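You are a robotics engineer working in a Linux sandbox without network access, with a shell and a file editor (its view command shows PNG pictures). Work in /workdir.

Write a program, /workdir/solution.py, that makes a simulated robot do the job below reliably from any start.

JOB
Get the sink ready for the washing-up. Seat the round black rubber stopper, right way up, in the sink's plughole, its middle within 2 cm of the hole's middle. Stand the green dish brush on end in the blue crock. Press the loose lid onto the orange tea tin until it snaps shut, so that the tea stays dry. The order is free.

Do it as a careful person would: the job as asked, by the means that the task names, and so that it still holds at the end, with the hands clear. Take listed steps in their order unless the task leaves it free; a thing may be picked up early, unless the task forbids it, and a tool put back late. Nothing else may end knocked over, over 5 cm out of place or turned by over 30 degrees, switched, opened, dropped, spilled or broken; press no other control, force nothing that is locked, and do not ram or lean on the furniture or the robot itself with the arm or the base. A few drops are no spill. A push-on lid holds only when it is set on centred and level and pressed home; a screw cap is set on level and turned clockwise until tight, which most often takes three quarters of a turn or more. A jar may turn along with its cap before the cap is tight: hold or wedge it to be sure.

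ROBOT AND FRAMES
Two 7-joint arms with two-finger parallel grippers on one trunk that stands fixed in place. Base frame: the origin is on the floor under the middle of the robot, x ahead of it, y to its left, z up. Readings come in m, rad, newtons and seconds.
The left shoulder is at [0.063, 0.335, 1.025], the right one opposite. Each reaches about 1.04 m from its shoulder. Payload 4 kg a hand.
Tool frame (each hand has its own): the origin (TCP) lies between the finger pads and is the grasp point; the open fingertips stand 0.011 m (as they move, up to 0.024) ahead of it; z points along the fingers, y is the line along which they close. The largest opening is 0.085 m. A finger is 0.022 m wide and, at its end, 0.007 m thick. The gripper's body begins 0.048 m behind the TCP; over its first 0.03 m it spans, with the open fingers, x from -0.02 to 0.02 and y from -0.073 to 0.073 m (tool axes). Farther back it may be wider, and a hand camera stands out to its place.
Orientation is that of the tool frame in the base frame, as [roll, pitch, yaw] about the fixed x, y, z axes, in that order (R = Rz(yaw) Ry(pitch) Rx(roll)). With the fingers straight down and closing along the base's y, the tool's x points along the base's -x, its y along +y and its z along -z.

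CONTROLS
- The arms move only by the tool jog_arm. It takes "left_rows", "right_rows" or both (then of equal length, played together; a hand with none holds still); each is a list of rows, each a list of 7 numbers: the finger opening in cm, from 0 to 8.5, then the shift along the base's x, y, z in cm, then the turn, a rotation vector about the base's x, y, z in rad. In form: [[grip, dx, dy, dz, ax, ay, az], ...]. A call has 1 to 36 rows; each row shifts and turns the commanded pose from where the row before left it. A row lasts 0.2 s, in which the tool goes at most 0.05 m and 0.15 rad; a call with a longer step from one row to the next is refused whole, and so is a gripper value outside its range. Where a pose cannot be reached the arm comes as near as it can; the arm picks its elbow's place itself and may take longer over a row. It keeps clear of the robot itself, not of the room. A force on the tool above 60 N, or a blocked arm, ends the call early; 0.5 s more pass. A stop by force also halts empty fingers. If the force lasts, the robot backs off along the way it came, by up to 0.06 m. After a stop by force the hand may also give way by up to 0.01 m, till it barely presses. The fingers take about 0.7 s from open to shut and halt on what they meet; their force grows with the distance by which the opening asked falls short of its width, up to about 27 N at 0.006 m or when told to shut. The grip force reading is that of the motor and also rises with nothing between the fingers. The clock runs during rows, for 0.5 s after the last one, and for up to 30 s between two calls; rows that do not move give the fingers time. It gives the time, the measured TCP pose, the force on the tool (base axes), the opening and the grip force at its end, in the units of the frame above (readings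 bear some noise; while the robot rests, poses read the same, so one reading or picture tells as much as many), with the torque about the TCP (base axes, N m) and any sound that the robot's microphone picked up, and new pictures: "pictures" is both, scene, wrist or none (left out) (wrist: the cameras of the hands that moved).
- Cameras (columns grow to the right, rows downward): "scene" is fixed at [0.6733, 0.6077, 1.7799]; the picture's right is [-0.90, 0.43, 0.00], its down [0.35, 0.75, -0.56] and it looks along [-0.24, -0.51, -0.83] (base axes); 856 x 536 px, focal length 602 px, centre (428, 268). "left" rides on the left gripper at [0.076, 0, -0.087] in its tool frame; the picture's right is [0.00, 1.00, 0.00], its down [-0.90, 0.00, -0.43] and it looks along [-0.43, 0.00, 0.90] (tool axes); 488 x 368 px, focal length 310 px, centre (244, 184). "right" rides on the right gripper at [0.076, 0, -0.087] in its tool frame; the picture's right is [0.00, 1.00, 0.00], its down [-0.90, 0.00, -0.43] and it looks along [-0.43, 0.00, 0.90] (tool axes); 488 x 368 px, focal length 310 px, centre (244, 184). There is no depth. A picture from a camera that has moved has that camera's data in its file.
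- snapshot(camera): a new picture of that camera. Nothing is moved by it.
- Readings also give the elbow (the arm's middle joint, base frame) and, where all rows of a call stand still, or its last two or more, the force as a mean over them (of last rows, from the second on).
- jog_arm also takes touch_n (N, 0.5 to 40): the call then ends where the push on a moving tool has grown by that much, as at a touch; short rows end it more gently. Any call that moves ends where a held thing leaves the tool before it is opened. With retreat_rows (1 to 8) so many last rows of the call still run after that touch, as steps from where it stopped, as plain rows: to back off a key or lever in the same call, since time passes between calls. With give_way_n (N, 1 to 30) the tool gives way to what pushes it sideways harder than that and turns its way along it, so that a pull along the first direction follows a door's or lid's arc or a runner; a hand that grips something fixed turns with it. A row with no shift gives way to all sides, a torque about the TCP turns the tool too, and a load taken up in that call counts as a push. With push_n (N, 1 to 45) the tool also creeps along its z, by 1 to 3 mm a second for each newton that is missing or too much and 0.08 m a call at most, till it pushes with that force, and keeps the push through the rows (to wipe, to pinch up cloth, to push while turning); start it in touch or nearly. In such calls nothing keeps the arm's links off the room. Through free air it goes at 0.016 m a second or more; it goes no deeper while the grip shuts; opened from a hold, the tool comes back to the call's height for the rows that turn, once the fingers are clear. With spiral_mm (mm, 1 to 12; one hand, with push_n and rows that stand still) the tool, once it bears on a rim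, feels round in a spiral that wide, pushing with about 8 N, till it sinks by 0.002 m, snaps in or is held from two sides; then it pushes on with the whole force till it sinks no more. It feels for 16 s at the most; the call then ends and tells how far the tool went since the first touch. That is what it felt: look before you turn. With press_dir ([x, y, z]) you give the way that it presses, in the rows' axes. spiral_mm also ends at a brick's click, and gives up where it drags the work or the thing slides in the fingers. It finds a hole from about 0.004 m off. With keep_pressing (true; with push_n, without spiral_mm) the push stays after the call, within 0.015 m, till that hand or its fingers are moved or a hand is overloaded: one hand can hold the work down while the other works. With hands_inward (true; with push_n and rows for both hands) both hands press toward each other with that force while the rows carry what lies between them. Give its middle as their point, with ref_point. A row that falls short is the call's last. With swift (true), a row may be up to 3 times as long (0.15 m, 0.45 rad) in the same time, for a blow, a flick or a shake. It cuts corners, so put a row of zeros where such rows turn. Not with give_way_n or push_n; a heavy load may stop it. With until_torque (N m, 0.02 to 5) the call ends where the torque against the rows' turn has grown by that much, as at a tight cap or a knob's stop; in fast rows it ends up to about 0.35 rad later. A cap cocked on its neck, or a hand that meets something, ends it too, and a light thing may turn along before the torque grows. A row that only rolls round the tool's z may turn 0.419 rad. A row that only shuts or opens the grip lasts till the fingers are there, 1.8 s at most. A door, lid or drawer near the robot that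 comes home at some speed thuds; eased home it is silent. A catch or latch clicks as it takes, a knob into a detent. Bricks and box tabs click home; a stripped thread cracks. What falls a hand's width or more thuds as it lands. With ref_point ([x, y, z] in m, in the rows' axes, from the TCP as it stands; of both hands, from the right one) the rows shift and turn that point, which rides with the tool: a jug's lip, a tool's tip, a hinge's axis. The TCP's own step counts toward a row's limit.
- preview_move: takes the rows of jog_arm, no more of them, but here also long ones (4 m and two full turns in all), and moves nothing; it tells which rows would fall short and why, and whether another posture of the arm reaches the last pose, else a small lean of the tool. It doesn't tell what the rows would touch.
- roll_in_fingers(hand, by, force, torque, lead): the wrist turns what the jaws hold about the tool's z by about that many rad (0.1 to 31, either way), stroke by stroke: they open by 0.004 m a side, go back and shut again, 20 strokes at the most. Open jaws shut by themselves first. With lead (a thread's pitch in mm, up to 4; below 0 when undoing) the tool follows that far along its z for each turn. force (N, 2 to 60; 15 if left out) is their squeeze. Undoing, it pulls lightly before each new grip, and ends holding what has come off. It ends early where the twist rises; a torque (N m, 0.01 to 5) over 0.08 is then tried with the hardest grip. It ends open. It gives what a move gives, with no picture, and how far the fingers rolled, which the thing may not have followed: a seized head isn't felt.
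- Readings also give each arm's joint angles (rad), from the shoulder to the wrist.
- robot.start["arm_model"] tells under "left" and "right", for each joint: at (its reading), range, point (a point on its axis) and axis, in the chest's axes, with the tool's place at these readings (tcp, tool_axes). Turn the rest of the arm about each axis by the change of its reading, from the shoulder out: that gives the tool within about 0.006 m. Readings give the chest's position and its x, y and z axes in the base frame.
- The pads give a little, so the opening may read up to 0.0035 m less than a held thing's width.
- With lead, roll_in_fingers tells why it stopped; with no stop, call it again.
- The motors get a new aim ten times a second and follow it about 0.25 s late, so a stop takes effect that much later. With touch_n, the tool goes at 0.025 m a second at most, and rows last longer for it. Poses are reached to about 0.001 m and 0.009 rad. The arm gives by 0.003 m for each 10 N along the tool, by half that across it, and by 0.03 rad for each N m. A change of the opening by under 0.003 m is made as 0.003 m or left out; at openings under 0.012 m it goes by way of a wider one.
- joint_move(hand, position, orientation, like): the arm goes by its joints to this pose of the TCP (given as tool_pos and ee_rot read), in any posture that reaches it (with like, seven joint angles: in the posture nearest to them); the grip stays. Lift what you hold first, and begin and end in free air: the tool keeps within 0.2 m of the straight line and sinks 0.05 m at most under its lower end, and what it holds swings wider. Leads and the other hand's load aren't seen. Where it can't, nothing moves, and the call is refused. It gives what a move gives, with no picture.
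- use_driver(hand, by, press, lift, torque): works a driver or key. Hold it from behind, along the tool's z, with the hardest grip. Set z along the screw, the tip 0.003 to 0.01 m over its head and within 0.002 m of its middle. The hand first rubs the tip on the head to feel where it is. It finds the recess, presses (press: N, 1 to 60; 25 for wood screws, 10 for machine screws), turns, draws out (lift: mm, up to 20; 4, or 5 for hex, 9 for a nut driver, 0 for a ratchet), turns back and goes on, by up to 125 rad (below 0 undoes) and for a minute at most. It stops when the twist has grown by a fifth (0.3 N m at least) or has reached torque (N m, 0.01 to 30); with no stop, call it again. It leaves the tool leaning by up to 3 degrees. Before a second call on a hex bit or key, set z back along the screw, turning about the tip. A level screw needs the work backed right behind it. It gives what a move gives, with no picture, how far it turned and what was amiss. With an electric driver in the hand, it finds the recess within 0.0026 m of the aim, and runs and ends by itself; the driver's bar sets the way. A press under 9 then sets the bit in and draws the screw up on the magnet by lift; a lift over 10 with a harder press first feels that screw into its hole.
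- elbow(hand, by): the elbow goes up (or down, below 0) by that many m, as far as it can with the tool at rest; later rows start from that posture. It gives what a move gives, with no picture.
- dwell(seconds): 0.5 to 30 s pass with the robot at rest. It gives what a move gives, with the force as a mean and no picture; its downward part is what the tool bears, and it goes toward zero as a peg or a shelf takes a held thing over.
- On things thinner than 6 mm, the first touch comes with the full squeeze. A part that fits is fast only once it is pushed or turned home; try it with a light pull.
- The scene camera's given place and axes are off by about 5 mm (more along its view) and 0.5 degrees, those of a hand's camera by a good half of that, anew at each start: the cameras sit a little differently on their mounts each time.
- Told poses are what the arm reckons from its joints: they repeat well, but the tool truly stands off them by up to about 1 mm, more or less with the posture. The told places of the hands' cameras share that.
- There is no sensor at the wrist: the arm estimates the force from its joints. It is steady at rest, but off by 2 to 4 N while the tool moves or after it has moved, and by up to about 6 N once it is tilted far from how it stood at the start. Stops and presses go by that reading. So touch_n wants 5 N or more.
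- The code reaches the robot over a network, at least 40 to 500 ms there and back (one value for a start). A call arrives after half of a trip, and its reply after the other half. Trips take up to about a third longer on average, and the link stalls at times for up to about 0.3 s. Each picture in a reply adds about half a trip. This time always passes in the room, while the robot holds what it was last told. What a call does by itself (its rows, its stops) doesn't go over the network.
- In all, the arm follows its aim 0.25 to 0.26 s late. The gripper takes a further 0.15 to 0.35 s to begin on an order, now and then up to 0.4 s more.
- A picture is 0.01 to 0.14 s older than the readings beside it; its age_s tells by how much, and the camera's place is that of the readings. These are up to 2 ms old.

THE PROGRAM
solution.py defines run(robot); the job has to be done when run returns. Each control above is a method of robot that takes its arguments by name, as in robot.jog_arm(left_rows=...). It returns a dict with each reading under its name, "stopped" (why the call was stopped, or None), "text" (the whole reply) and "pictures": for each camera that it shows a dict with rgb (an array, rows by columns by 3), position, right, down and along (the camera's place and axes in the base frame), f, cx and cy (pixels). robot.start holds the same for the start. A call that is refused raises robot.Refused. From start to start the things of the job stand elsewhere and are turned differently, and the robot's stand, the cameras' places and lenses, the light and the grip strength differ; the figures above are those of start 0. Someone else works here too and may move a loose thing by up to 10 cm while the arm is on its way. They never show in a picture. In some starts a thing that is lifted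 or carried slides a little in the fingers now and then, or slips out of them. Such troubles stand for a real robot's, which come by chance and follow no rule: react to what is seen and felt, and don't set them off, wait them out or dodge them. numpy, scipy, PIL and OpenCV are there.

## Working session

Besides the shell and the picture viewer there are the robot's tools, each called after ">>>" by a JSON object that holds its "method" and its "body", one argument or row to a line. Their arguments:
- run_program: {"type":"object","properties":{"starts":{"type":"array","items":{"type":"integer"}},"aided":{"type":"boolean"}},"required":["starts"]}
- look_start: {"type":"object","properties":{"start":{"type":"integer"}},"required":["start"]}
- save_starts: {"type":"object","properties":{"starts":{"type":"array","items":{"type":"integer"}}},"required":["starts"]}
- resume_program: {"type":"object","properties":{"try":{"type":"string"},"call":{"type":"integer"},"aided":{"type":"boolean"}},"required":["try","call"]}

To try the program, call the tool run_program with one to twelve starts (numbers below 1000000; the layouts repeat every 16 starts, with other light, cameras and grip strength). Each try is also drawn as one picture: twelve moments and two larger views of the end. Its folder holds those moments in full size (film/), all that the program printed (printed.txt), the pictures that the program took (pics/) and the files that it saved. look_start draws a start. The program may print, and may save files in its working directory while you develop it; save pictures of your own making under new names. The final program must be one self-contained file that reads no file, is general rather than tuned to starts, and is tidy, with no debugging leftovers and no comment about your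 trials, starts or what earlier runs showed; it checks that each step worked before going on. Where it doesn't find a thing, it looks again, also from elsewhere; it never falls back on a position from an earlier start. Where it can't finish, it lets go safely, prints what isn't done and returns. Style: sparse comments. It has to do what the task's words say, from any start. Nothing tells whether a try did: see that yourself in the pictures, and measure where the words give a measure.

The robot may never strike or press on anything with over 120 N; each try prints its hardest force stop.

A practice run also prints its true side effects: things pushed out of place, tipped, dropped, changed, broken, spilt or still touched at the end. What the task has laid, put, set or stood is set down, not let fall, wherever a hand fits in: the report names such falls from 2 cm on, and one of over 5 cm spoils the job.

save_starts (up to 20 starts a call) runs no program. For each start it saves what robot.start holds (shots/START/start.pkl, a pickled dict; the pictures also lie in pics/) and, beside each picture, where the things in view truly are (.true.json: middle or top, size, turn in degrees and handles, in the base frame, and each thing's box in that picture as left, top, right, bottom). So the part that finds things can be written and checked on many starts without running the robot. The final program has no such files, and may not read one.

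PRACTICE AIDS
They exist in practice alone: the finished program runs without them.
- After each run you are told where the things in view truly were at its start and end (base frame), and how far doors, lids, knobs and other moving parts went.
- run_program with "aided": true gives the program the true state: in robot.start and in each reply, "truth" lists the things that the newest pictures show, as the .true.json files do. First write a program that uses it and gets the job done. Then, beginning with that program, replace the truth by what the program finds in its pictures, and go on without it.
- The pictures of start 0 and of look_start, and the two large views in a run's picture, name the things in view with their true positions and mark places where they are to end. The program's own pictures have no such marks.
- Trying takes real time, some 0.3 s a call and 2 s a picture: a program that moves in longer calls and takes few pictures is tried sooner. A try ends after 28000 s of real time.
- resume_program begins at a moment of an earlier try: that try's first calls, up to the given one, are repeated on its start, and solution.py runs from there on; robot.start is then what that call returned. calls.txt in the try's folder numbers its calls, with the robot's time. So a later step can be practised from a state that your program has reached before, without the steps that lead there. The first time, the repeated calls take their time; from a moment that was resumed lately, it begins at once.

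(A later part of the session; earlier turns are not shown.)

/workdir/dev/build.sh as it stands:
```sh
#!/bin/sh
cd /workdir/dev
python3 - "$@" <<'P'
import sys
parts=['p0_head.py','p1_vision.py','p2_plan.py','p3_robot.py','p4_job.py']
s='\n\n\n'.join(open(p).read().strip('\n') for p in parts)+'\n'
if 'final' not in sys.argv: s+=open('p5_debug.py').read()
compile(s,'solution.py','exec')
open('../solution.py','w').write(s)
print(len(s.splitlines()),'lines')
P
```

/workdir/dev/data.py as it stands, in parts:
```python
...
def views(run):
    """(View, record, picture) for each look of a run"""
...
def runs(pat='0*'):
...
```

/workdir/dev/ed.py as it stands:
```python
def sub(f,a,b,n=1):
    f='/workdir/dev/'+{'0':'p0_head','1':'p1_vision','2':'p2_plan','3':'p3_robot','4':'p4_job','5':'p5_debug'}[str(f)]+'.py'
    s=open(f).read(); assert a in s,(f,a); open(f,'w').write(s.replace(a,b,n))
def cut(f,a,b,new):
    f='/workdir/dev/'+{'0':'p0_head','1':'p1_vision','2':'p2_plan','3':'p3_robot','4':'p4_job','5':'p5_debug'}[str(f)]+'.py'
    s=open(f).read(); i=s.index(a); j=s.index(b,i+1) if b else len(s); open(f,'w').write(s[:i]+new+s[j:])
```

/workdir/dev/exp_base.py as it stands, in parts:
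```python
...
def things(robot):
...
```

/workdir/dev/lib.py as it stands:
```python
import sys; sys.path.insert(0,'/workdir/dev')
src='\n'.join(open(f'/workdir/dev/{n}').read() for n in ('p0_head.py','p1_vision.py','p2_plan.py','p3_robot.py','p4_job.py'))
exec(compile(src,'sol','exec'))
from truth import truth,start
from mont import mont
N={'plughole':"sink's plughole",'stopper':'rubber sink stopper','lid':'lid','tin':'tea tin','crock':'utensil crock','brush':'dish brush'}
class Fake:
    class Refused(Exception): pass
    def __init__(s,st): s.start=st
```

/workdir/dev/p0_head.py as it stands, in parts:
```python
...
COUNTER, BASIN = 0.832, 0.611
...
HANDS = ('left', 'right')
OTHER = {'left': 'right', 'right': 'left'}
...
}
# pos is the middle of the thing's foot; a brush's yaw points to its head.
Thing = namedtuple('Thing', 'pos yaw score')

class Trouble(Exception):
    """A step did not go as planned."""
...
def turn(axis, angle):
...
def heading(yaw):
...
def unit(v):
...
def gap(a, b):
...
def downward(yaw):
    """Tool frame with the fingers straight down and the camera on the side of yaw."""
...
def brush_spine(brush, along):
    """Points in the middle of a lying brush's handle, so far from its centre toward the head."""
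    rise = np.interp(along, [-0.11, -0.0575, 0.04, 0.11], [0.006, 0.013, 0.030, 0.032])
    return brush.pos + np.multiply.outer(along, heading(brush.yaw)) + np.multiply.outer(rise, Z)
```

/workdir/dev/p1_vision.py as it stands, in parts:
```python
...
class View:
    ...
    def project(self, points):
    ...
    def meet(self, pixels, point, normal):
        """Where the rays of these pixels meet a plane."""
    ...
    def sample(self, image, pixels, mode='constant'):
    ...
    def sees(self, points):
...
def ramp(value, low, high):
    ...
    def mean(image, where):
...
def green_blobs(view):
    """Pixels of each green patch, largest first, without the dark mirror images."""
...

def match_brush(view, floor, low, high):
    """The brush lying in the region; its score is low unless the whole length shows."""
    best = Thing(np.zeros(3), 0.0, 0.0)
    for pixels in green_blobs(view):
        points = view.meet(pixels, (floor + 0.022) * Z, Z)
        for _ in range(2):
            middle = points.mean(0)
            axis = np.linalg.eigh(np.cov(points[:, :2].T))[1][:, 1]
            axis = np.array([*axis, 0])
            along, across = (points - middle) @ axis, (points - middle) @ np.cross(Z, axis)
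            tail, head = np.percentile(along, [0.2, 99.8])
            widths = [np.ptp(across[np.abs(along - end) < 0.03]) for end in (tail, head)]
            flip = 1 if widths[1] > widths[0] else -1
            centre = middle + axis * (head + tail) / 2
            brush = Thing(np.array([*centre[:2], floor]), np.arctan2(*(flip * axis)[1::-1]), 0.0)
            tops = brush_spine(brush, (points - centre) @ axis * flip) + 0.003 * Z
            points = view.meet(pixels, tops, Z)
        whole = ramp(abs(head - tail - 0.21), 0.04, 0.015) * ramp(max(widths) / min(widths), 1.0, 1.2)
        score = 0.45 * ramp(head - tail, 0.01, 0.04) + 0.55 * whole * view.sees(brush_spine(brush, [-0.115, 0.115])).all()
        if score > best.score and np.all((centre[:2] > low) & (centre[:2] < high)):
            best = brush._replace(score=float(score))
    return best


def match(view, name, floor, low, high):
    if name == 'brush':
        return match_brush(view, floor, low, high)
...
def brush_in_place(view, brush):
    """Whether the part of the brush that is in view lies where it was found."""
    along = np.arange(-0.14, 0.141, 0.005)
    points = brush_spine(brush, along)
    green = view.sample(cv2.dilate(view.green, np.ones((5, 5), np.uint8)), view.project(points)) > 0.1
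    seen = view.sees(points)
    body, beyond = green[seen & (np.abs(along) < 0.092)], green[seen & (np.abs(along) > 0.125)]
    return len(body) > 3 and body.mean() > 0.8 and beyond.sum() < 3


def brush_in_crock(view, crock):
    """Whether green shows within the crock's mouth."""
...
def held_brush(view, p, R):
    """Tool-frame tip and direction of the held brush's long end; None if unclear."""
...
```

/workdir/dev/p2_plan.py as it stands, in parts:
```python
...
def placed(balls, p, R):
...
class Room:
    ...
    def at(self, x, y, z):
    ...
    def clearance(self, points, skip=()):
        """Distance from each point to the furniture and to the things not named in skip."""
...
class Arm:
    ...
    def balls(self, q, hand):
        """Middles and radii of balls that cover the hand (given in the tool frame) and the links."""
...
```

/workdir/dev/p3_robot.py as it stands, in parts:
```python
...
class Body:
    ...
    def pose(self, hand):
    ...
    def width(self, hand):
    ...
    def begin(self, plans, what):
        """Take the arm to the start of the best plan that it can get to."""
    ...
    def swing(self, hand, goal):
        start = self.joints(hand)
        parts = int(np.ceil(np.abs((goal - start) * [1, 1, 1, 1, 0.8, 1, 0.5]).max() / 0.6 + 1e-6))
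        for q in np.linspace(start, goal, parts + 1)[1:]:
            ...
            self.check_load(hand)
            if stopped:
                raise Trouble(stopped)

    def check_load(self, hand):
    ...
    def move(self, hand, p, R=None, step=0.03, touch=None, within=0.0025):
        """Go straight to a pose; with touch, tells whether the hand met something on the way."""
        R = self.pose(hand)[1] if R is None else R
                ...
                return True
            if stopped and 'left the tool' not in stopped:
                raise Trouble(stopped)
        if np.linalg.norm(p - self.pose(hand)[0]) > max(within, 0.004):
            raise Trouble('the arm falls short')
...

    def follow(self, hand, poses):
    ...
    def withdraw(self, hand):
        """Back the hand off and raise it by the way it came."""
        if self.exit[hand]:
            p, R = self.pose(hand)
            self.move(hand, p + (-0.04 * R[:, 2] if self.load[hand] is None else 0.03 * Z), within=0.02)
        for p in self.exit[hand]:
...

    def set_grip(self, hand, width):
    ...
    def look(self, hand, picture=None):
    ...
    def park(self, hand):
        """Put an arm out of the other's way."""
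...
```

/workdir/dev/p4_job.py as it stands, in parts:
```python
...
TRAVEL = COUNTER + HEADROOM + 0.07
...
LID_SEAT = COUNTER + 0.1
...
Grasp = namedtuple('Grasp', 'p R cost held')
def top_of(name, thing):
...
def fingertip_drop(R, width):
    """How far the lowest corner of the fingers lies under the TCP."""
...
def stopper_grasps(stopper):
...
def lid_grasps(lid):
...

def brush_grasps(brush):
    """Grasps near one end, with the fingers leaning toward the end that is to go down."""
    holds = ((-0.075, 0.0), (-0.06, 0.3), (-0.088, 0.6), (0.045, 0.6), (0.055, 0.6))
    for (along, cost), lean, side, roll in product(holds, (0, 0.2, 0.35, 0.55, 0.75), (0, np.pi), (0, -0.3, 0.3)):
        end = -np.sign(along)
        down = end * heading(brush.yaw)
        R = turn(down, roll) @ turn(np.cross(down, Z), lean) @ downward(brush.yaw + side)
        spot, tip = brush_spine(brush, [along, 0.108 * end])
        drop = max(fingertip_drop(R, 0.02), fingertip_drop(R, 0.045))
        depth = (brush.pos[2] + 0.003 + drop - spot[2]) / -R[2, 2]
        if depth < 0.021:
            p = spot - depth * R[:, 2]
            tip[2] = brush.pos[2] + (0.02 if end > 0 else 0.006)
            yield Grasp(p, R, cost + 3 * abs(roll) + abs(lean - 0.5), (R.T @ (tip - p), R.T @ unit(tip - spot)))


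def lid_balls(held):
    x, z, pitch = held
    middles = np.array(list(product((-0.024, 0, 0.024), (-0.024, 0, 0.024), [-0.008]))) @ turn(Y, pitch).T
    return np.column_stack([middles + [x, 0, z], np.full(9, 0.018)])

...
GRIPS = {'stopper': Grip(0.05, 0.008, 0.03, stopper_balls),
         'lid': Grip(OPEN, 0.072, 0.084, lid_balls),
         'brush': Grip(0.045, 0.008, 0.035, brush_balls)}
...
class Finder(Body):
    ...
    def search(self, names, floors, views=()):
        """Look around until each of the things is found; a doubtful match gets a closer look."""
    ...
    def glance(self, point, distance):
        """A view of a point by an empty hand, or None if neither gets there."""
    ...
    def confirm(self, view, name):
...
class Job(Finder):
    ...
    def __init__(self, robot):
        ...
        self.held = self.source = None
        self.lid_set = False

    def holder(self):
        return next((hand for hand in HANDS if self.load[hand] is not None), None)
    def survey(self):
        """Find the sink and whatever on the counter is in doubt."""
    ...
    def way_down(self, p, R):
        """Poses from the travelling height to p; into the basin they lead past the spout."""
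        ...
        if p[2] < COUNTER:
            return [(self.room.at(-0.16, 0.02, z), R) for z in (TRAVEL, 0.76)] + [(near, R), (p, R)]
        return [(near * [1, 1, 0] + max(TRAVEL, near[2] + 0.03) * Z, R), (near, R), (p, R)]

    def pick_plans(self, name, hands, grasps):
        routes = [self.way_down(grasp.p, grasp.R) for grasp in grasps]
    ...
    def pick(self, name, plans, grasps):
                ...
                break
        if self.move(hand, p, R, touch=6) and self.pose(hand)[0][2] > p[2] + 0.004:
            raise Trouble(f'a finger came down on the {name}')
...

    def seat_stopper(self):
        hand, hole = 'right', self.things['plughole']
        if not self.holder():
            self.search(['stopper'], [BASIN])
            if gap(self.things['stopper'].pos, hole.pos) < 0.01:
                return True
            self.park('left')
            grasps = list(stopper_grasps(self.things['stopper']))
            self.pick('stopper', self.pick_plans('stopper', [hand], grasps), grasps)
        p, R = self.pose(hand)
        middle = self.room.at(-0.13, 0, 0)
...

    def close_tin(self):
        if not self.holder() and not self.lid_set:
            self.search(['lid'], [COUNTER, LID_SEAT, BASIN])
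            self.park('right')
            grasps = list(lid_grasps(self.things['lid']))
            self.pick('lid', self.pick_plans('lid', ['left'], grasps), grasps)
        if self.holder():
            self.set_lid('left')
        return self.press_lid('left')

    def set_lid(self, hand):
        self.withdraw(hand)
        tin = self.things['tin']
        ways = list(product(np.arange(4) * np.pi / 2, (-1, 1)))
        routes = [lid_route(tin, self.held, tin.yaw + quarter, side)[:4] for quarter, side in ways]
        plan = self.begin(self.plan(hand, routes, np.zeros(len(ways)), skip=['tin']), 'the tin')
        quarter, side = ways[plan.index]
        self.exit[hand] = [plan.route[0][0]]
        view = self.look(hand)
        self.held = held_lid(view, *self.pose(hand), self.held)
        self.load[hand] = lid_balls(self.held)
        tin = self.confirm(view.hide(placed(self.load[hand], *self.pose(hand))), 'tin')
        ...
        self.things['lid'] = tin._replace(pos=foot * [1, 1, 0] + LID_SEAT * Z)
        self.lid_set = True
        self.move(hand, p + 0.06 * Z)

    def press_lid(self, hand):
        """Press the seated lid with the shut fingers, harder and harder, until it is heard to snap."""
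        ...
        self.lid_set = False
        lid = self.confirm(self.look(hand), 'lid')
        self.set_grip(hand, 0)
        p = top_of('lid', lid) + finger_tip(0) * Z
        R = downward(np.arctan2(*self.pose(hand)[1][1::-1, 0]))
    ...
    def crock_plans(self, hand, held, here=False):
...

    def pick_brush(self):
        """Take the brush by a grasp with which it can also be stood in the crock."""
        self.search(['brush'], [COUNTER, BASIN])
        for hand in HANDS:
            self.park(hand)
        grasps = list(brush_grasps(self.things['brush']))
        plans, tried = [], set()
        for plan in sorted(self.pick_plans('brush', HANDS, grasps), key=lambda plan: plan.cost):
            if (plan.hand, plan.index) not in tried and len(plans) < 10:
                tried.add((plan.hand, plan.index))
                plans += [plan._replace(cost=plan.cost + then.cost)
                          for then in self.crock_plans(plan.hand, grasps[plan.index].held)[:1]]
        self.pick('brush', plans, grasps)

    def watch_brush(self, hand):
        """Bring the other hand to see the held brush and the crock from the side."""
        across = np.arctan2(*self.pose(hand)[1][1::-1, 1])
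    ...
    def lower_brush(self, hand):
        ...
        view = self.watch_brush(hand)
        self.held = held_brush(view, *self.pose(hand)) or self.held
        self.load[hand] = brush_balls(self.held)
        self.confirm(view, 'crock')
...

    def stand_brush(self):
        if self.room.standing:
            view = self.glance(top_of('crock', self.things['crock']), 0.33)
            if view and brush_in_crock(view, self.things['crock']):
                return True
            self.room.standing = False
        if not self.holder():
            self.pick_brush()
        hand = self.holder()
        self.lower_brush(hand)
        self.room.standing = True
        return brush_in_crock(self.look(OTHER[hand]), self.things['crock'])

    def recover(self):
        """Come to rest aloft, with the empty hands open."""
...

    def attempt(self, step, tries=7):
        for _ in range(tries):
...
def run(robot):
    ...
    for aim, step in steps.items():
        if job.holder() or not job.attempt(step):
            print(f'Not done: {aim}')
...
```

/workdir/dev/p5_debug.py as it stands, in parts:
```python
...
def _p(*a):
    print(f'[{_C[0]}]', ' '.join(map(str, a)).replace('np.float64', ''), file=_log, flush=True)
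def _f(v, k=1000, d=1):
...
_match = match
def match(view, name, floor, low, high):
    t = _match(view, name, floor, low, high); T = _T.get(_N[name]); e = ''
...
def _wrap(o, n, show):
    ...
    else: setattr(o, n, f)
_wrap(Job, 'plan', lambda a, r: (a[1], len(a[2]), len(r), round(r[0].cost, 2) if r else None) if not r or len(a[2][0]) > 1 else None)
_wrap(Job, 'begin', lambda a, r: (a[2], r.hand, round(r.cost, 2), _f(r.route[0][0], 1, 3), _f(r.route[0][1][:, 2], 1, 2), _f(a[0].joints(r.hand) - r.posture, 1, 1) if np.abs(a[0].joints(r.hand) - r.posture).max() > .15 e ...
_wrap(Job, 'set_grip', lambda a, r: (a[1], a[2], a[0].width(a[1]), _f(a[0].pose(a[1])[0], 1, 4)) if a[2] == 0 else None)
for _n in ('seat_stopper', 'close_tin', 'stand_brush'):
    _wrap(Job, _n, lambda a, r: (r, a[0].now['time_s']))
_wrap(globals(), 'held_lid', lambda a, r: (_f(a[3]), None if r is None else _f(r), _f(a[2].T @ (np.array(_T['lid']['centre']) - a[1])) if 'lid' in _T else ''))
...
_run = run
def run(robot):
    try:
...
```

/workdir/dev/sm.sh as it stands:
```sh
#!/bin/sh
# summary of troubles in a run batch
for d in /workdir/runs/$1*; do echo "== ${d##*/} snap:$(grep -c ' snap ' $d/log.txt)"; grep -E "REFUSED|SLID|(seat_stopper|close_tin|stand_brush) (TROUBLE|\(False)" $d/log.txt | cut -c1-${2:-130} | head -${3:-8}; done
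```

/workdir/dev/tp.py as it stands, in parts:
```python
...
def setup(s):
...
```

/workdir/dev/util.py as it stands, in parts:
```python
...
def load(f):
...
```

View /workdir/view/m.png

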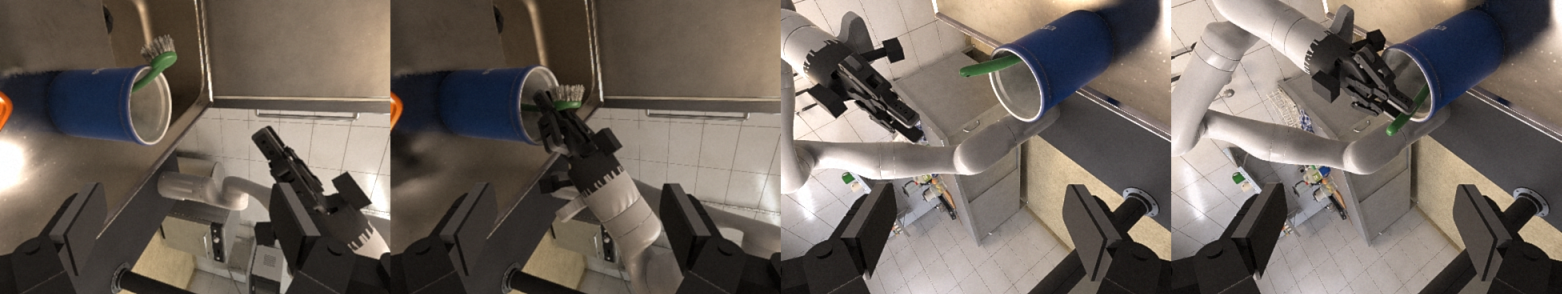

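```bash
cd /workdir/dev; mkdir -p old && cp p*.py old/; cat > e1.py <<'E'
from ed import *
sub(0,"""# pos is the middle of the thing's foot; a brush's yaw points to its head.
Thing = namedtuple('Thing', 'pos yaw score')""","""# pos is the middle of the thing's foot. A brush's yaw points to its head, and it is flat when on its back.
Thing = namedtuple('Thing', 'pos yaw score flat', defaults=[False])""")
sub(0,"""    rise = np.interp(along, [-0.11, -0.0575, 0.04, 0.11], [0.006, 0.013, 0.030, 0.032])
""","""    heights = [0.009] * 4 if brush.flat else [0.006, 0.013, 0.030, 0.032]
    rise = np.interp(along, [-0.11, -0.0575, 0.04, 0.11], heights)
""")
cut(1,"def match_brush(","def match(view",'''def match_brush(view, floor, low, high):
    """The brush lying in the region; its score is low unless the whole length shows."""
    best = Thing(np.zeros(3), 0.0, 0.0)
    for pixels, sense, flat in product(green_blobs(view), (1, -1), (False, True)):
        points = view.meet(pixels, (floor + 0.02) * Z, Z)
        axis = sense * np.array([*np.linalg.eigh(np.cov(points[:, :2].T))[1][:, 1], 0])
        for _ in range(3):
            line = np.array([*np.linalg.eigh(np.cov(points[:, :2].T))[1][:, 1], 0])
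            axis = line * np.sign(line @ axis)
            middle = points.mean(0) * [1, 1, 0] + floor * Z
            along, across = (points - middle) @ axis, (points - middle) @ np.cross(Z, axis)
            tail, head = np.percentile(along, [0.2, 99.8])
            along = along - tail - 0.107
            brush = Thing(middle + (tail + 0.107) * axis, np.arctan2(axis[1], axis[0]), 0.0, flat)
            points = view.meet(pixels, brush_spine(brush, along) + 0.003 * Z, Z)
        grip, neck = (across[np.abs(along - at) < 0.012] for at in (-0.05, 0.04))
        taper = grip.std() / neck.std() if min(len(grip), len(neck)) > 10 else 0
        # On its back, the bristles hide the green of the head.
        whole = ramp(abs(head - tail - (0.175 if flat else 0.213)), 0.035, 0.008) * ramp(taper, 1.0, 1.2)
        score = 0.45 * ramp(head - tail, 0.01, 0.04) + 0.55 * whole * view.sees(brush_spine(brush, [-0.115, 0.115])).all()
        if score > best.score and np.all((brush.pos[:2] > low) & (brush.pos[:2] < high)):
            best = brush._replace(score=float(score))
    return best


''')
sub(1,"green[seen & (np.abs(along) < 0.092)]","green[seen & (along > -0.095) & (along < 0.055)]")
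E
python3 e1.py; cat > tb.py <<'E'
from data import *
rows=[]
for r in runs('01*'):
    for v in views(r)[:45]:
        t=v.rec['truth'].get('dish brush')
        if not t or t['centre'][2]>.86 or v.rec['held'] is not None and 0: continue
        b=match_brush(v,COUNTER,(.2,-.6),(1,.9))
        if b.score>.5:
            e=(b.pos-t['centre']); h=heading(np.radians(t['yaw']))
            rows.append((r[-11:],v.file[-13:-4],round(b.score,2),b.flat,t['tilt'],round(e@h*1000,1),round(e@np.cross(Z,h)*1000,1),round((np.degrees(b.yaw)-t['yaw']+180)%360-180,1)))
A=np.array([x[2:] for x in rows],float); g=A[:,0]>.8
print(len(A),g.sum())
for fl in(0,1):
    m=g&((A[:,2]>45)==fl); print(fl,m.sum(),'flat',A[m,1].mean(),np.percentile(A[m,3:],[0,5,50,95,100],axis=0).round(1).T)
for x in rows:
    if x[2]<=.8 or x[3]!=(x[4]>45) or abs(x[5])>12 or abs(x[6])>10 or abs(x[7])>6: print(x)
E
python3 tb.py 2>&1 | sed 's/np.float64//g' | tail -40
```

```text
120 113
0 90 flat 0.03333333333333333 [[-2.760e+01 -1.000e+01 -3.000e+00 -3.000e-01  6.000e-01]
 [-8.600e+00 -4.600e+00 -1.500e+00  1.800e+00  3.400e+00]
 [-1.789e+02 -6.000e-01  1.000e-01  1.000e+00  1.799e+02]]
1 23 flat 1.0 [[-5.6 -5.2 -4.7 -4.4 -4.2]
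 [-0.8 -0.5 -0.3  0.2  0.2]
 [-2.3 -2.2 -2.  -1.8 -1.8]]
('010_start35', '/000_left', 0.73, True, 0, (-4.0), (13.8), (-176.0))
('011_start45', '127_right', 1.0, True, 0, (-26.3), (0.6), (-178.9))
('011_start46', '/150_left', 0.69, False, 144, (-6.7), (7.8), (7.3))
('011_start46', '157_right', 0.72, False, 144, (-6.8), (3.6), (6.8))
('012_start48', '/096_left', 0.99, True, 0, (-26.7), (-4.7), (178.6))
('012_start51', '130_right', 1.0, True, 0, (-27.6), (-0.5), (179.9))
('012_start52', '000_right', 0.69, False, 0, (-2.2), (-2.6), (-0.4))
('012_start54', '/070_left', 0.53, True, 0, (19.4), (-7.7), (179.0))
('012_start55', '/082_left', 0.73, False, 0, (27.9), (-2.4), (165.7))
('012_start56', '141_right', 0.77, True, 165, (-5.0), (-3.4), (-2.1))
```

```bash
cd /workdir; R=/workdir/runs; python3 dev/mont.py 4 0.8 $R/011_start45/pics/127_right.png $R/012_start48/pics/096_left.png $R/012_start51/pics/130_right.png $R/011_start46/pics/150_left.png && echo ok
```

```text
ok
```

View /workdir/view/m.png

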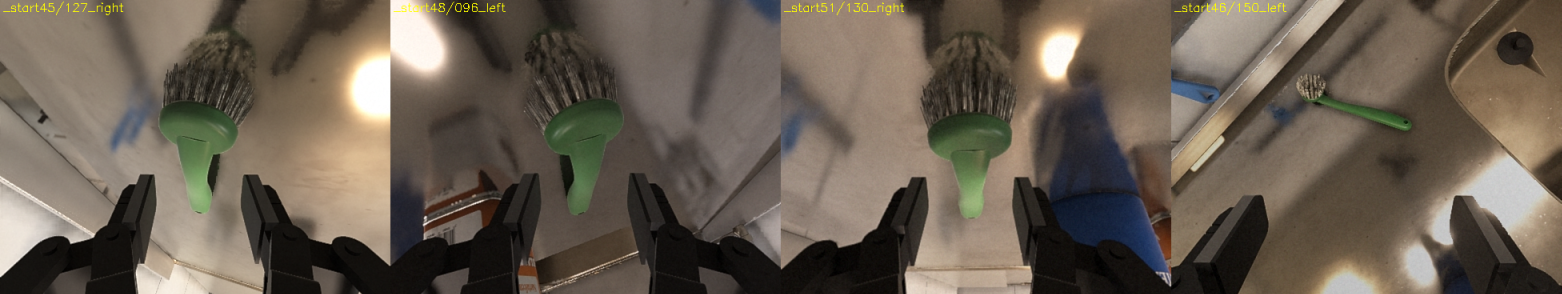

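```bash
cd /workdir/dev; cat > e2.py <<'E'
from ed import *
cut(1,"        # On its back, the bristles hide","        if score > best.score",'''        # On its back, the bristles hide the green of the head.
        crown = view.sample(view.green, view.project(brush_spine(brush, [0.08, 0.088, 0.096]))).mean() > 0.1
        plain = (crown != flat and unit(view.eye - brush.pos)[2] > 0.6
                 and view.sees(brush_spine(brush, [-0.115, 0.115])).all())
        least = 0.165 if flat else 0.2
        whole = plain * ramp(max(least - (head - tail), head - tail - 0.225), 0.025, 0) * ramp(taper, 1.0, 1.2)
        score = 0.45 * ramp(head - tail, 0.01, 0.04) + 0.55 * whole
''')
E
python3 e2.py; python3 tb.py 2>&1 | sed 's/np.float64//g' | tail -40
```

```text
110 106
0 81 flat 0.0 [[-10.3  -7.1  -2.8  -0.3   0.6]
 [ -8.6  -4.4  -1.7   2.    3.4]
 [ -0.7  -0.5   0.1   0.8   1. ]]
1 25 flat 1.0 [[-6.5 -6.3 -4.8 -4.4 -4.2]
 [-0.8 -0.5 -0.3  2.8  6.8]
 [-2.3 -2.2 -2.   5.   6.7]]
('010_start35', '/000_left', 0.75, True, 0, (-4.0), (13.8), (-176.0))
('011_start46', '/150_left', 1.0, True, 144, (-6.5), (6.8), (6.7))
('011_start46', '157_right', 1.0, True, 144, (-6.5), (3.4), (6.7))
('012_start52', '000_right', 0.69, False, 0, (-2.2), (-2.6), (-0.4))
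('012_start54', '/070_left', 0.53, True, 0, (19.4), (-7.7), (179.0))
('012_start56', '141_right', 0.79, True, 165, (-5.0), (-3.4), (-2.1))
```

```bash
cd /workdir/dev; cat > e3.py <<'E'
from ed import *
sub(1,"along = along - tail - 0.107","along = along - tail - 0.11")
sub(1,"(tail + 0.107) * axis","(tail + 0.11) * axis")
sub(3,"""            if stopped and 'left the tool' not in stopped:
                raise Trouble(stopped)
""","""            if stopped:
                raise Trouble(stopped)
""")
cut(4,"def brush_grasps(","def lid_balls(",'''def brush_grasps(brush):
    """Grasps with the fingers leaning toward the end that is to go down: best the head, which stands straighter."""
    holds = (-0.08, -0.065, -0.05, -0.035, 0.0, 0.045, 0.055)
    leans = (-0.5, -0.25, 0, 0.2, 0.35, 0.55, 0.75)
    for along, lean, side, roll in product(holds, leans, (0, np.pi), (0, -0.25, 0.25, -0.5, 0.5)):
        end = 1 if along <= 0 else -1
        down = end * heading(brush.yaw)
        R = turn(down, roll) @ turn(np.cross(down, Z), lean) @ downward(brush.yaw + side)
        spot, tip = brush_spine(brush, [along, 0.108 * end])
        drop = max(fingertip_drop(R, 0.022), fingertip_drop(R, 0.045) - 0.003)
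        depth = (brush.pos[2] + 0.001 + drop - spot[2]) / -R[2, 2]
        if depth < 0.022:
            p = spot - depth * R[:, 2]
            tip[2] = brush.pos[2] + (0.02 if end > 0 else 0.006)
            cost = 250 * max(depth - 0.01, 0) + 3 * abs(roll) + abs(lean - 0.5) + 4 * (end < 0 or along == 0)
            yield Grasp(p, R, cost, (R.T @ (tip - p), R.T @ unit(tip - spot)))


''')
sub(4,"""            return [(self.room.at(-0.16, 0.02, z), R) for z in (TRAVEL, 0.76)] + [(near, R), (p, R)]
        return [(near * [1, 1, 0] + max(TRAVEL, near[2] + 0.03) * Z, R), (near, R), (p, R)]
""","""            return [(self.room.at(-0.16, 0.02, z), R) for z in (TRAVEL, 0.76)] + [(near, R), (p, R)]
        top = np.array([near[0] - 0.08 * ramp(near[0] - 0.3 * R[0, 2], 0.62, 0.74), near[1], max(TRAVEL, near[2] + 0.03)])
        return [(top, R), (near, R), (p, R)]
""")
cut(4,"        if self.move(hand, p, R, touch=6) and self.pose","    def seat_stopper(",'''        for aside in (0, 0.003, -0.003):
            self.move(hand, p + aside * R[:, 1] - 0.035 * R[:, 2], R, within=0.001)
            if not self.move(hand, p + aside * R[:, 1], R, touch=6) or self.pose(hand)[0][2] < p[2] + 0.004:
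                break
            self.move(hand, self.pose(hand)[0] - 0.02 * R[:, 2])
        else:
            raise Trouble(f'a finger came down on the {name}')
        self.set_grip(hand, 0)
        if not grip.thinnest < self.width(hand) < grip.thickest:
            self.set_grip(hand, grip.opening)
            raise Trouble(f'the fingers missed the {name}')
        self.held, self.load[hand] = grasp.held, grip.balls(grasp.held)
        self.source = name, self.things.pop(name), p, R
        self.move(hand, self.pose(hand)[0] + 0.025 * Z, step=0.01)

    def set_down(self):
        """Lay a thing that is still held on a free spot, the way it lay."""
        hand, (name, thing, p, R) = self.holder(), self.source
        if name == 'stopper':
            spots = [self.room.at(x, y, BASIN) for x, y in product((-0.2, -0.16), (-0.06, 0.06))]
        else:
            spots = [self.room.at(x, y, COUNTER) for x, y in product(np.arange(-0.24, 0.1, 0.05), np.arange(0.4, 0.9, 0.05))]
        routes, costs, ends = [], [], []
        for spot, spin in product(spots, np.arange(8) * np.pi / 4):
            routes.append(self.way_down(spot + turn(Z, spin) @ (p - thing.pos), turn(Z, spin) @ R))
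            ends.append(thing._replace(pos=spot, yaw=thing.yaw + spin))
            free = self.room.clearance(placed(self.load[hand], *routes[-1][-1])[:, :3] * [1, 1, 0] + (spot[2] + 0.15) * Z).min()
            costs.append(5 * ramp(free, 0.15, 0.05) + 3 * gap(spot, thing.pos) + self.rng.random() if free > 0.05 else np.inf)
        plan = self.begin(self.plan(hand, routes, costs, GRIPS[name].opening), 'a free spot')
        self.exit[hand] = [p for p, _ in plan.route[-3::-1]]
        self.follow(hand, plan.route[1:-1])
        p, R = plan.route[-1]
        self.move(hand, p, R, touch=5)
        self.set_grip(hand, GRIPS[name].opening)
        self.things[name] = ends[plan.index]
        self.withdraw(hand)

''')
cut(4,"        if not self.holder():\n            self.search(['stopper']","        p, R = self.pose(hand)\n        middle",'''        self.search(['stopper'], [BASIN])
        if gap(self.things['stopper'].pos, hole.pos) < 0.01:
            return True
        self.park('left')
        grasps = list(stopper_grasps(self.things['stopper']))
        self.pick('stopper', self.pick_plans('stopper', [hand], grasps), grasps)
''')
cut(4,"    def close_tin(","    def set_lid(",'''    def close_tin(self):
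        hand = 'left'
        self.search(['lid'], [COUNTER, LID_SEAT, BASIN])
        self.park('right')
        lid = self.things['lid']
        on_tin = lid.pos[2] > COUNTER
        if on_tin and not self.pressed:
            return self.press_lid(hand)
        self.pressed = False
        if on_tin:
            lid = self.things['lid'] = lid._replace(pos=lid.pos * [1, 1, 0] + top_of('tin', self.things['tin']) * Z)
        askew = on_tin * unit(lid.pos - top_of('tin', self.things['tin']))
        grasps = [grasp._replace(cost=grasp.cost + 2 * abs(grasp.R[:, 1] @ askew) + self.rng.random() * on_tin)
                  for grasp in lid_grasps(lid)]
        self.pick('lid', self.pick_plans('lid', [hand], grasps), grasps)
        if on_tin:
            raise Trouble('the lid lay askew on the tin')
        self.set_lid(hand)
        return self.press_lid(hand)

''')
sub(4,"""        plan = self.begin(self.plan(hand, routes, np.zeros(len(ways)), skip=['tin']), 'the tin')
""","""        costs = [1 - route[0][1][:, 0] @ self.pose(hand)[1][:, 0] for route in routes]
        plan = self.begin(self.plan(hand, routes, costs, skip=['tin']), 'the tin')
""")
sub(4,"        self.lid_set = True\n","")
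sub(4,"        self.lid_set = False\n        lid = self.confirm(self.look(hand), 'lid')\n","        lid = self.confirm(self.look(hand), 'lid')\n        self.pressed = True\n")
sub(4,"        self.lid_set = False\n","        self.pressed = False\n")
cut(4,"    def pick_brush(","    def watch_brush(",'''    def pick_brush(self):
        """Take the brush, if possible by a grasp with which it can also be stood in the crock."""
        self.search(['brush'], [COUNTER, BASIN])
        for hand in HANDS:
            self.park(hand)
        grasps = list(brush_grasps(self.things['brush']))
        options, plans = {}, []
        for plan in sorted(self.pick_plans('brush', HANDS, grasps), key=lambda plan: plan.cost):
            options.setdefault((plan.hand, plan.index), plan)
        for plan in options.values():
            if len(plans) < 10:
                plans += [plan._replace(cost=plan.cost + then.cost)
                          for then in self.crock_plans(plan.hand, grasps[plan.index].held)[:1]]
        self.pick('brush', plans or options.values(), grasps)

''')
sub(4,"""        self.held = held_brush(view, *self.pose(hand)) or self.held
""","""        seen = held_brush(view, *self.pose(hand))
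        if seen and np.linalg.norm(seen[0]) > np.linalg.norm(self.held[0]) - 0.025:
            self.held = seen
""")
cut(4,"    def stand_brush(","    def recover(",'''    def stand_brush(self):
        if 'brush' not in self.things:
            self.room.standing = True
            view = self.glance(top_of('crock', self.things['crock']), 0.33)
            if view and brush_in_crock(view, self.things['crock']):
                return True
            self.room.standing = False
        self.pick_brush()
        hand = self.holder()
        self.lower_brush(hand)
        self.room.standing = True
        return brush_in_crock(self.look(OTHER[hand]), self.things['crock'])

''')
cut(4,"    def attempt(","def run(",'''    def attempt(self, step, tries=10):
        for _ in range(tries):
            try:
                if self.holder():
                    self.set_down()
                self.survey()
                if step():
                    return True
            except Trouble as trouble:
                print(f'Trying again: {trouble}')
            finally:
                self.recover()
        if self.holder():
            with suppress(Trouble):
                self.set_down()
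            self.recover()
        return False


''')
sub(4,"if job.holder() or not job.attempt(step):","if not job.attempt(step):")
sub(5,"for _n in ('seat_stopper', 'close_tin', 'stand_brush'):","for _n in ('seat_stopper', 'close_tin', 'stand_brush', 'set_down', 'survey'):")
sub(5,"lambda a, r: (r, a[0].now['time_s']))","lambda a, r: (r, a[0].now['time_s']) if r is not None else None)")
sub(5,"_wrap(Job, 'plan', lambda a, r: (a[1], len(a[2]), len(r), round(r[0].cost, 2) if r else None) if not r or len(a[2][0]) > 1 else None)","_wrap(Job, 'plan', lambda a, r: (a[1], len(a[2]), len(r), round(r[0].cost, 2) if r else None) if (not r or len(a[2][0]) > 1) and len(a[2]) != 48 else None)")
E
python3 e3.py; sed -i 's/(seat_stopper|close_tin|stand_brush)/(seat_stopper|close_tin|stand_brush|set_down|survey)/' sm.sh
cat > tr2.py <<'E'
from tp import *
rng=np.random.default_rng(0)
K=int(sys.argv[1]); flat=len(sys.argv)>4
for s in range(int(sys.argv[2]),int(sys.argv[3])):
    j=setup(s)
    for h in HANDS: j.park(h)
    del j.things['lid']
    t0=j.things['brush']; out=f'{s}:'
    j.search=lambda *a:None
    def pick(name,plans,grasps):
        global out
        P=sorted(plans,key=lambda p:p.cost)
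        if not P: out+=' [NONE]'; return
        p=P[0];g=grasps[p.index]; t=j.things['brush']
        tip=g.p+g.R@g.held[0]; end=np.sign((tip-t.pos)@heading(t.yaw)); L=np.linalg.norm(g.held[0]-(g.held[0]-g.held[1]*(g.held[0]@g.held[1])))
        out+=f" [{p.hand[0]} {'H' if end>0 else 'T'}{'' if isinstance(plans,list) else '!'} {g.held[0][0]*1000:.0f},{g.held[0][2]*1000:.0f} {g.cost:.1f} {p.cost:.1f}]"
    j.pick=pick
    t1=time.process_time()
    for k in range(K):
        while True:
            t=t0._replace(pos=t0.pos+heading(rng.uniform(0,7))*rng.uniform(.04,.1),yaw=t0.yaw+rng.normal()*.3,flat=flat) if k else t0._replace(flat=flat)
            pts=brush_spine(t,np.linspace(-.11,.11,12))+.04*Z
            if j.room.clearance(pts,['brush']).min()>.02: break
        j.things['brush']=t; j.pick_brush()
    print(out,f'{(time.process_time()-t1)/K:.1f}s',flush=True)
E
(python3 tr2.py 5 0 8 > /tmp/a.txt & python3 tr2.py 5 8 16 > /tmp/b.txt; wait); cat /tmp/a.txt /tmp/b.txt
```

```text
Still running in the background as job /tmp/bash_jobs.1000/2a8a5568e73c (pid 4171).
```

```bash
J=/tmp/bash_jobs.1000/2a8a5568e73c; cat $J/rc $J/stderr; cat /tmp/a.txt /tmp/b.txt; ps aux | grep tr2 | head; grep -c "def set_down" /workdir/dev/p4_job.py
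```

```text
0: [r H -144,143 3.2 5.4] [r H 119,119 1.7 3.0] [r H 107,113 3.0 5.7] [r H 138,93 1.3 3.4] [r H 107,113 3.0 5.5] 2.7s
1: [l H -138,93 1.3 4.3] [l H 138,93 1.3 3.4] [l H -138,93 1.3 3.2] [l H -138,93 1.3 3.1] [l H -138,93 1.3 3.1] 3.3s
8: [l H 119,119 1.7 3.0] [l H 119,119 1.7 3.1] [l H 119,119 1.7 3.0] [l H 119,119 1.7 2.9] [l H 119,119 1.7 3.1] 2.9s
9: [l H -173,5 1.2 6.5] [l H -188,5 1.7 5.7] [l T 126,102 4.0 7.0] [l H -188,5 1.7 5.9] [l T 126,102 4.0 6.9] 3.5s
10: [l H 107,113 3.0 5.4] [l H 138,98 3.3 5.3] [l H 107,113 3.0 5.3] [l H 119,119 1.7 3.1] [l H 119,119 1.7 3.0] 2.4s
11: [l T 126,102 4.0 7.1] [l T 126,102 4.0 7.2] [l T 127,106 4.8 7.4] [l T -103,123 4.2 6.8] [l T 126,102 4.0 7.1] 3.0s
12: [l H -188,5 1.7 5.9] [l H -188,5 1.7 6.0] [l H -188,5 1.7 5.9] [l H -188,5 1.7 6.3] [l H -188,5 1.7 6.6] 3.9s
13: [l H 138,98 3.3 5.3] [r T 126,102 4.0 6.9] [l H 138,98 3.3 5.2] [l H 119,119 1.7 3.0] [r T 127,106 4.8 7.2] 2.0s
14: [r H 138,93 1.3 3.3] [r H 138,93 1.3 3.4] [r H 138,93 1.3 3.4] [r H -138,93 1.3 3.3] [r H -119,119 1.7 3.2] 2.9s
15: [r H 138,93 1.3 3.5] [r H -165,68 1.7 4.1] [r H 138,93 1.3 3.3] [r H 138,93 1.3 3.3] [r H 138,93 1.3 3.3] 3.6s
agent     4306  0.0  0.0   4320  2636 ?        S    23:26   0:00 grep tr2
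1cat: /tmp/bash_jobs.1000/2a8a5568e73c/rc: No such file or directory
```

```bash
kill -- -$(cat /tmp/bash_jobs.1000/2a8a5568e73c/pid); cd /workdir/dev; sed -i "s/if j.room.clearance(pts,\['brush'\]).min()>.02: break/if not k or j.room.clearance(pts,['brush']).min()>.02: break/" tr2.py; (timeout 200 python3 tr2.py 5 2 5 > /tmp/a.txt & timeout 200 python3 tr2.py 5 5 8 > /tmp/b.txt; wait); cat /tmp/a.txt /tmp/b.txt; ./build.sh
```

```text
2: [r T 103,123 4.2 7.0] [r T 103,123 4.2 7.0] [l T -103,123 4.2 7.3] [l H -171,46 3.4 6.5] [l H 171,46 3.4 6.6] 2.4s
3: [l H 119,119 1.7 2.9] [l H 171,41 1.5 4.7] [l H 119,119 1.7 2.9] [l H 119,119 1.7 3.0] [l H 119,119 1.7 2.9] 3.0s
4: [r T 103,123 4.2 6.9] [l H -188,10 3.6 6.8] [l H 138,98 3.3 5.1] [r T 126,102 4.0 6.9] [r T 103,123 4.2 7.0] 2.3s
5: [l T -126,102 4.0 6.8] [r T 126,102 4.0 7.0] [l T -126,102 4.0 7.0] [l T -103,123 4.2 6.8] [l T -126,102 4.0 6.9] 2.6s
6: [l H 171,41 1.5 5.1] [l H 171,41 1.5 6.2] [l H 119,119 1.7 3.7] [l H 138,93 1.3 4.2] [l H 165,68 1.7 4.9] 2.8s
7: [l T 126,102 4.0 6.9] [l H -188,5 1.7 6.1] [l T 103,123 4.2 6.8] [l T 126,102 4.0 6.9] [l T 103,123 4.2 6.8] 2.6s
1360 lines
```

>>> {"method": "run_program", "body": {
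  "starts": [49,56,57,58,60,62,63,64],
  "aided": true
}}

```text
start 49: the program ran to its end; ended at 710 s after 305 calls; force stops 0; side effects: none; picture: runs/013_start49/film.png
truly, at the start (base frame, m): rubber sink stopper middle [0.42, -0.22, 0.627], turned -90.0 degrees; sink's plughole top [0.639, -0.337, 0.612], turned -90.0 degrees; dish brush middle [0.702, 0.18, 0.851], turned 13.0 degrees; utensil crock middle [0.619, 0.011, 0.912], turned 1.0 degrees; tea tin middle [0.619, 0.414, 0.888], turned 104.0 degrees
truly, at the end (base frame, m): rubber sink stopper middle [0.638, -0.337, 0.63], turned 46.0 degrees; sink's plughole top [0.639, -0.337, 0.612], turned -90.0 degrees; dish brush middle [0.59, 0.0, 0.941], turned 6.0 degrees; utensil crock middle [0.619, 0.011, 0.912], turned 1.0 degrees; tea tin middle [0.624, 0.412, 0.888], turned 104.0 degrees
truly, parts that move: tap spout turns from 0 (shut) to -50 (open) degrees: 0 at the start, 0 to 0 on the way, 0 at the end; tap lever turns from 0 (shut) to 36 (open) degrees: -0 at the start, -0 to -0 on the way, -0 at the end; tap heat collar turns from 0 (shut) to 40 (open) degrees: 0 at the start, 0 to 0 on the way, 0 at the end
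Trying again: the brush is not where it was
Trying again: the brush is not where it was
Trying again: the brush is not where it was
Trying again: the brush is not where it was
Trying again: the brush is not where it was
Trying again: the brush is not where it was
Trying again: the brush is not where it was
Trying again: no free way to the crock
Trying again: no free way to the crock

start 56: the program ran to its end; ended at 221 s after 102 calls; force stops 0; side effects: none; picture: runs/013_start56/film.png
truly, at the start (base frame, m): rubber sink stopper middle [0.42, -0.27, 0.627], turned -90.0 degrees; sink's plughole top [0.639, -0.387, 0.612], turned -90.0 degrees; dish brush middle [0.795, 0.223, 0.851], turned -39.0 degrees; utensil crock middle [0.367, 0.005, 0.912], turned -93.0 degrees; tea tin middle [0.35, 0.131, 0.888], turned 96.0 degrees; lid middle [0.48, 0.32, 0.841], turned -90.0 degrees
truly, at the end (base frame, m): rubber sink stopper middle [0.64, -0.393, 0.627], turned 165.0 degrees; sink's plughole top [0.639, -0.387, 0.612], turned -90.0 degrees; dish brush middle [0.373, 0.035, 0.94], turned -114.0 degrees; utensil crock middle [0.367, 0.005, 0.912], turned -93.0 degrees; tea tin middle [0.348, 0.133, 0.888], turned 96.0 degrees
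truly, parts that move: tap spout turns from 0 (shut) to -50 (open) degrees: 0 at the start, 0 to 0 on the way, 0 at the end; tap lever turns from 0 (shut) to 36 (open) degrees: -0 at the start, -0 to -0 on the way, -0 at the end; tap heat collar turns from 0 (shut) to 40 (open) degrees: 0 at the start, 0 to 0 on the way, 0 at the end

start 57: the program ran to its end; ended at 386 s after 150 calls; force stops 0; side effects: none; picture: runs/013_start57/film.png
truly, at the start (base frame, m): rubber sink stopper middle [0.42, -0.22, 0.627], turned -90.0 degrees; sink's plughole top [0.639, -0.337, 0.612], turned -90.0 degrees; dish brush middle [0.688, 0.318, 0.851], turned 166.0 degrees; utensil crock middle [0.502, 0.142, 0.912], turned 48.0 degrees; tea tin middle [0.327, 0.313, 0.888], turned 46.0 degrees; lid middle [0.48, 0.37, 0.841], turned -90.0 degrees; tap spout middle [0.783, -0.32, 1.132], turned to 0.0 degrees (shut 0.0, open -50.0)
truly, at the end (base frame, m): rubber sink stopper middle [0.641, -0.338, 0.629], turned 44.0 degrees; sink's plughole top [0.639, -0.337, 0.612], turned -90.0 degrees; dish brush middle [0.492, 0.172, 0.941], turned -69.0 degrees; utensil crock middle [0.502, 0.142, 0.912], turned 48.0 degrees; tea tin middle [0.323, 0.311, 0.888], turned 46.0 degrees; lid middle [0.323, 0.311, 0.939], turned -134.0 degrees
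truly, parts that move: tap spout turns from 0 (shut) to -50 (open) degrees: 0 at the start, 0 to 0 on the way, 0 at the end; tap lever turns from 0 (shut) to 36 (open) degrees: -0 at the start, -0 to -0 on the way, -0 at the end
Trying again: no free way to the crock

start 58: the program ran to its end; ended at 411 s after 190 calls; force stops 0; side effects: none; picture: runs/013_start58/film.png
truly, at the start (base frame, m): rubber sink stopper middle [0.646, -0.278, 0.627], turned -8.0 degrees; sink's plughole top [0.639, -0.387, 0.612], turned -90.0 degrees; dish brush middle [0.765, 0.113, 0.851], turned -102.0 degrees; utensil crock middle [0.365, -0.07, 0.912], turned 142.0 degrees; tea tin middle [0.367, 0.218, 0.888], turned -62.0 degrees; lid middle [0.48, 0.32, 0.841], turned -90.0 degrees
truly, at the end (base frame, m): rubber sink stopper middle [0.641, -0.39, 0.628], turned -8.0 degrees; sink's plughole top [0.639, -0.387, 0.612], turned -90.0 degrees; dish brush middle [0.379, -0.05, 0.938], turned -118.0 degrees; utensil crock middle [0.365, -0.07, 0.912], turned 142.0 degrees; tea tin middle [0.363, 0.219, 0.888], turned -63.0 degrees; lid middle [0.363, 0.219, 0.939], turned -63.0 degrees
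truly, parts that move: tap lever turns from 0 (shut) to 36 (open) degrees: -0 at the start, -0 to -0 on the way, -0 at the end; tap spout turns from 0 (shut) to -50 (open) degrees: 0 at the start, 0 to 0 on the way, 0 at the end
Trying again: no free way to the crock
Trying again: no free way to the crock

start 60: the program ran to its end; ended at 304 s after 127 calls; force stops 0; side effects: none; picture: runs/013_start60/film.png
truly, at the start (base frame, m): rubber sink stopper middle [0.42, -0.22, 0.627], turned -90.0 degrees; sink's plughole top [0.639, -0.337, 0.612], turned -90.0 degrees; dish brush middle [0.598, 0.19, 0.851], turned 178.0 degrees; utensil crock middle [0.382, 0.196, 0.912], turned -123.0 degrees; tea tin middle [0.359, 0.41, 0.888], turned -128.0 degrees
truly, at the end (base frame, m): dish brush middle [0.382, 0.168, 0.94], turned -94.0 degrees; utensil crock middle [0.382, 0.196, 0.912], turned -123.0 degrees; tea tin middle [0.358, 0.415, 0.888], turned -128.0 degrees; lid middle [0.358, 0.415, 0.939], turned -129.0 degrees
truly, parts that move: tap lever turns from 0 (shut) to 36 (open) degrees: -0 at the start, -0 to -0 on the way, -0 at the end; tap heat collar turns from 0 (shut) to 40 (open) degrees: 0 at the start, 0 to 0 on the way, 0 at the end
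Trying again: the lid is not where it was
Trying again: the brush is not where it was

start 62: the program ran to its end; ended at 1094 s after 449 calls; force stops 0; side effects: none; picture: runs/013_start62/film.png
truly, at the start (base frame, m): rubber sink stopper middle [0.42, -0.22, 0.627], turned -90.0 degrees; sink's plughole top [0.639, -0.337, 0.612], turned -90.0 degrees; dish brush middle [0.772, -0.037, 0.851], turned 12.0 degrees; utensil crock middle [0.361, 0.148, 0.912], turned 35.0 degrees; tea tin middle [0.318, 0.308, 0.888], turned 23.0 degrees
truly, at the end (base frame, m): rubber sink stopper middle [0.643, -0.338, 0.627], turned -165.0 degrees; sink's plughole top [0.639, -0.337, 0.612], turned -90.0 degrees; dish brush middle [0.652, 0.113, 0.851], turned 95.0 degrees; utensil crock middle [0.361, 0.148, 0.912], turned 35.0 degrees; tea tin middle [0.315, 0.309, 0.888], turned 24.0 degrees; lid middle [0.315, 0.309, 0.939], turned -66.0 degrees
truly, parts that move: tap lever turns from 0 (shut) to 36 (open) degrees: -0 at the start, -0 to -0 on the way, -0 at the end; tap spout turns from 0 (shut) to -50 (open) degrees: 0 at the start, 0 to 0 on the way, 0 at the end; tap heat collar turns from 0 (shut) to 40 (open) degrees: 0 at the start, 0 to 0 on the way, 0 at the end
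Trying again: no free way to the crock
Trying again: no free way to the crock
Trying again: no free way to the crock
Trying again: no free way to the crock
Trying again: no free way to the crock
Trying again: no free way to the crock
Trying again: no free way to the crock
Trying again: no free way to the crock
Trying again: no free way to the crock
Trying again: no free way to the crock
Not done: standing the brush in the crock

start 63: the program ran to its end; ended at 530 s after 220 calls; force stops 0; side effects: none; picture: runs/013_start63/film.png
truly, at the start (base frame, m): rubber sink stopper middle [0.37, -0.17, 0.627], turned -90.0 degrees; sink's plughole top [0.589, -0.287, 0.612], turned -90.0 degrees; dish brush middle [0.555, 0.05, 0.851], turned 88.0 degrees; utensil crock middle [0.396, 0.212, 0.912], turned -159.0 degrees; tea tin middle [0.473, 0.525, 0.888], turned -50.0 degrees; lid middle [0.43, 0.42, 0.841], turned -90.0 degrees; tap spout middle [0.733, -0.27, 1.132], turned to 0.0 degrees (shut 0.0, open -50.0)
truly, at the end (base frame, m): rubber sink stopper middle [0.586, -0.287, 0.628], turned 45.0 degrees; sink's plughole top [0.589, -0.287, 0.612], turned -90.0 degrees; dish brush middle [0.368, 0.198, 0.941], turned 19.0 degrees; utensil crock middle [0.396, 0.212, 0.912], turned -159.0 degrees; tea tin middle [0.474, 0.529, 0.888], turned -49.0 degrees; lid middle [0.474, 0.529, 0.939], turned -49.0 degrees
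truly, parts that move: tap spout turns from 0 (shut) to -50 (open) degrees: 0 at the start, 0 to 0 on the way, 0 at the end; tap lever turns from 0 (shut) to 36 (open) degrees: -0 at the start, -0 to -0 on the way, -0 at the end; tap heat collar turns from 0 (shut) to 40 (open) degrees: 0 at the start, 0 to 0 on the way, 0 at the end
Trying again: no free way to the crock
Trying again: no free way to the crock
Trying again: no free way to the crock

start 64: the program ran to its end; ended at 370 s after 149 calls; force stops 0; side effects: none; picture: runs/013_start64/film.png
truly, at the start (base frame, m): rubber sink stopper middle [0.47, -0.22, 0.627], turned -90.0 degrees; sink's plughole top [0.689, -0.337, 0.612], turned -90.0 degrees; dish brush middle [0.699, 0.24, 0.851], turned 76.0 degrees; utensil crock middle [0.377, 0.115, 0.912], turned -161.0 degrees; tea tin middle [0.591, 0.207, 0.888], turned 90.0 degrees; lid middle [0.53, 0.37, 0.841], turned -90.0 degrees
truly, at the end (base frame, m): rubber sink stopper middle [0.693, -0.342, 0.627], turned 16.0 degrees; sink's plughole top [0.689, -0.337, 0.612], turned -90.0 degrees; dish brush middle [0.409, 0.138, 0.946], turned 27.0 degrees; utensil crock middle [0.377, 0.115, 0.912], turned -161.0 degrees; tea tin middle [0.594, 0.198, 0.888], turned 88.0 degrees
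truly, parts that move: tap spout turns from 0 (shut) to -50 (open) degrees: 0 at the start, 0 to 0 on the way, 0 at the end; tap lever turns from 0 (shut) to 36 (open) degrees: -0 at the start, -0 to -0 on the way, -0 at the end; tap heat collar turns from 0 (shut) to 40 (open) degrees: 0 at the start, 0 to 0 on the way, 0 at the end
Trying again: the lid does not slip over the rim
Trying again: the brush is not where it was
```

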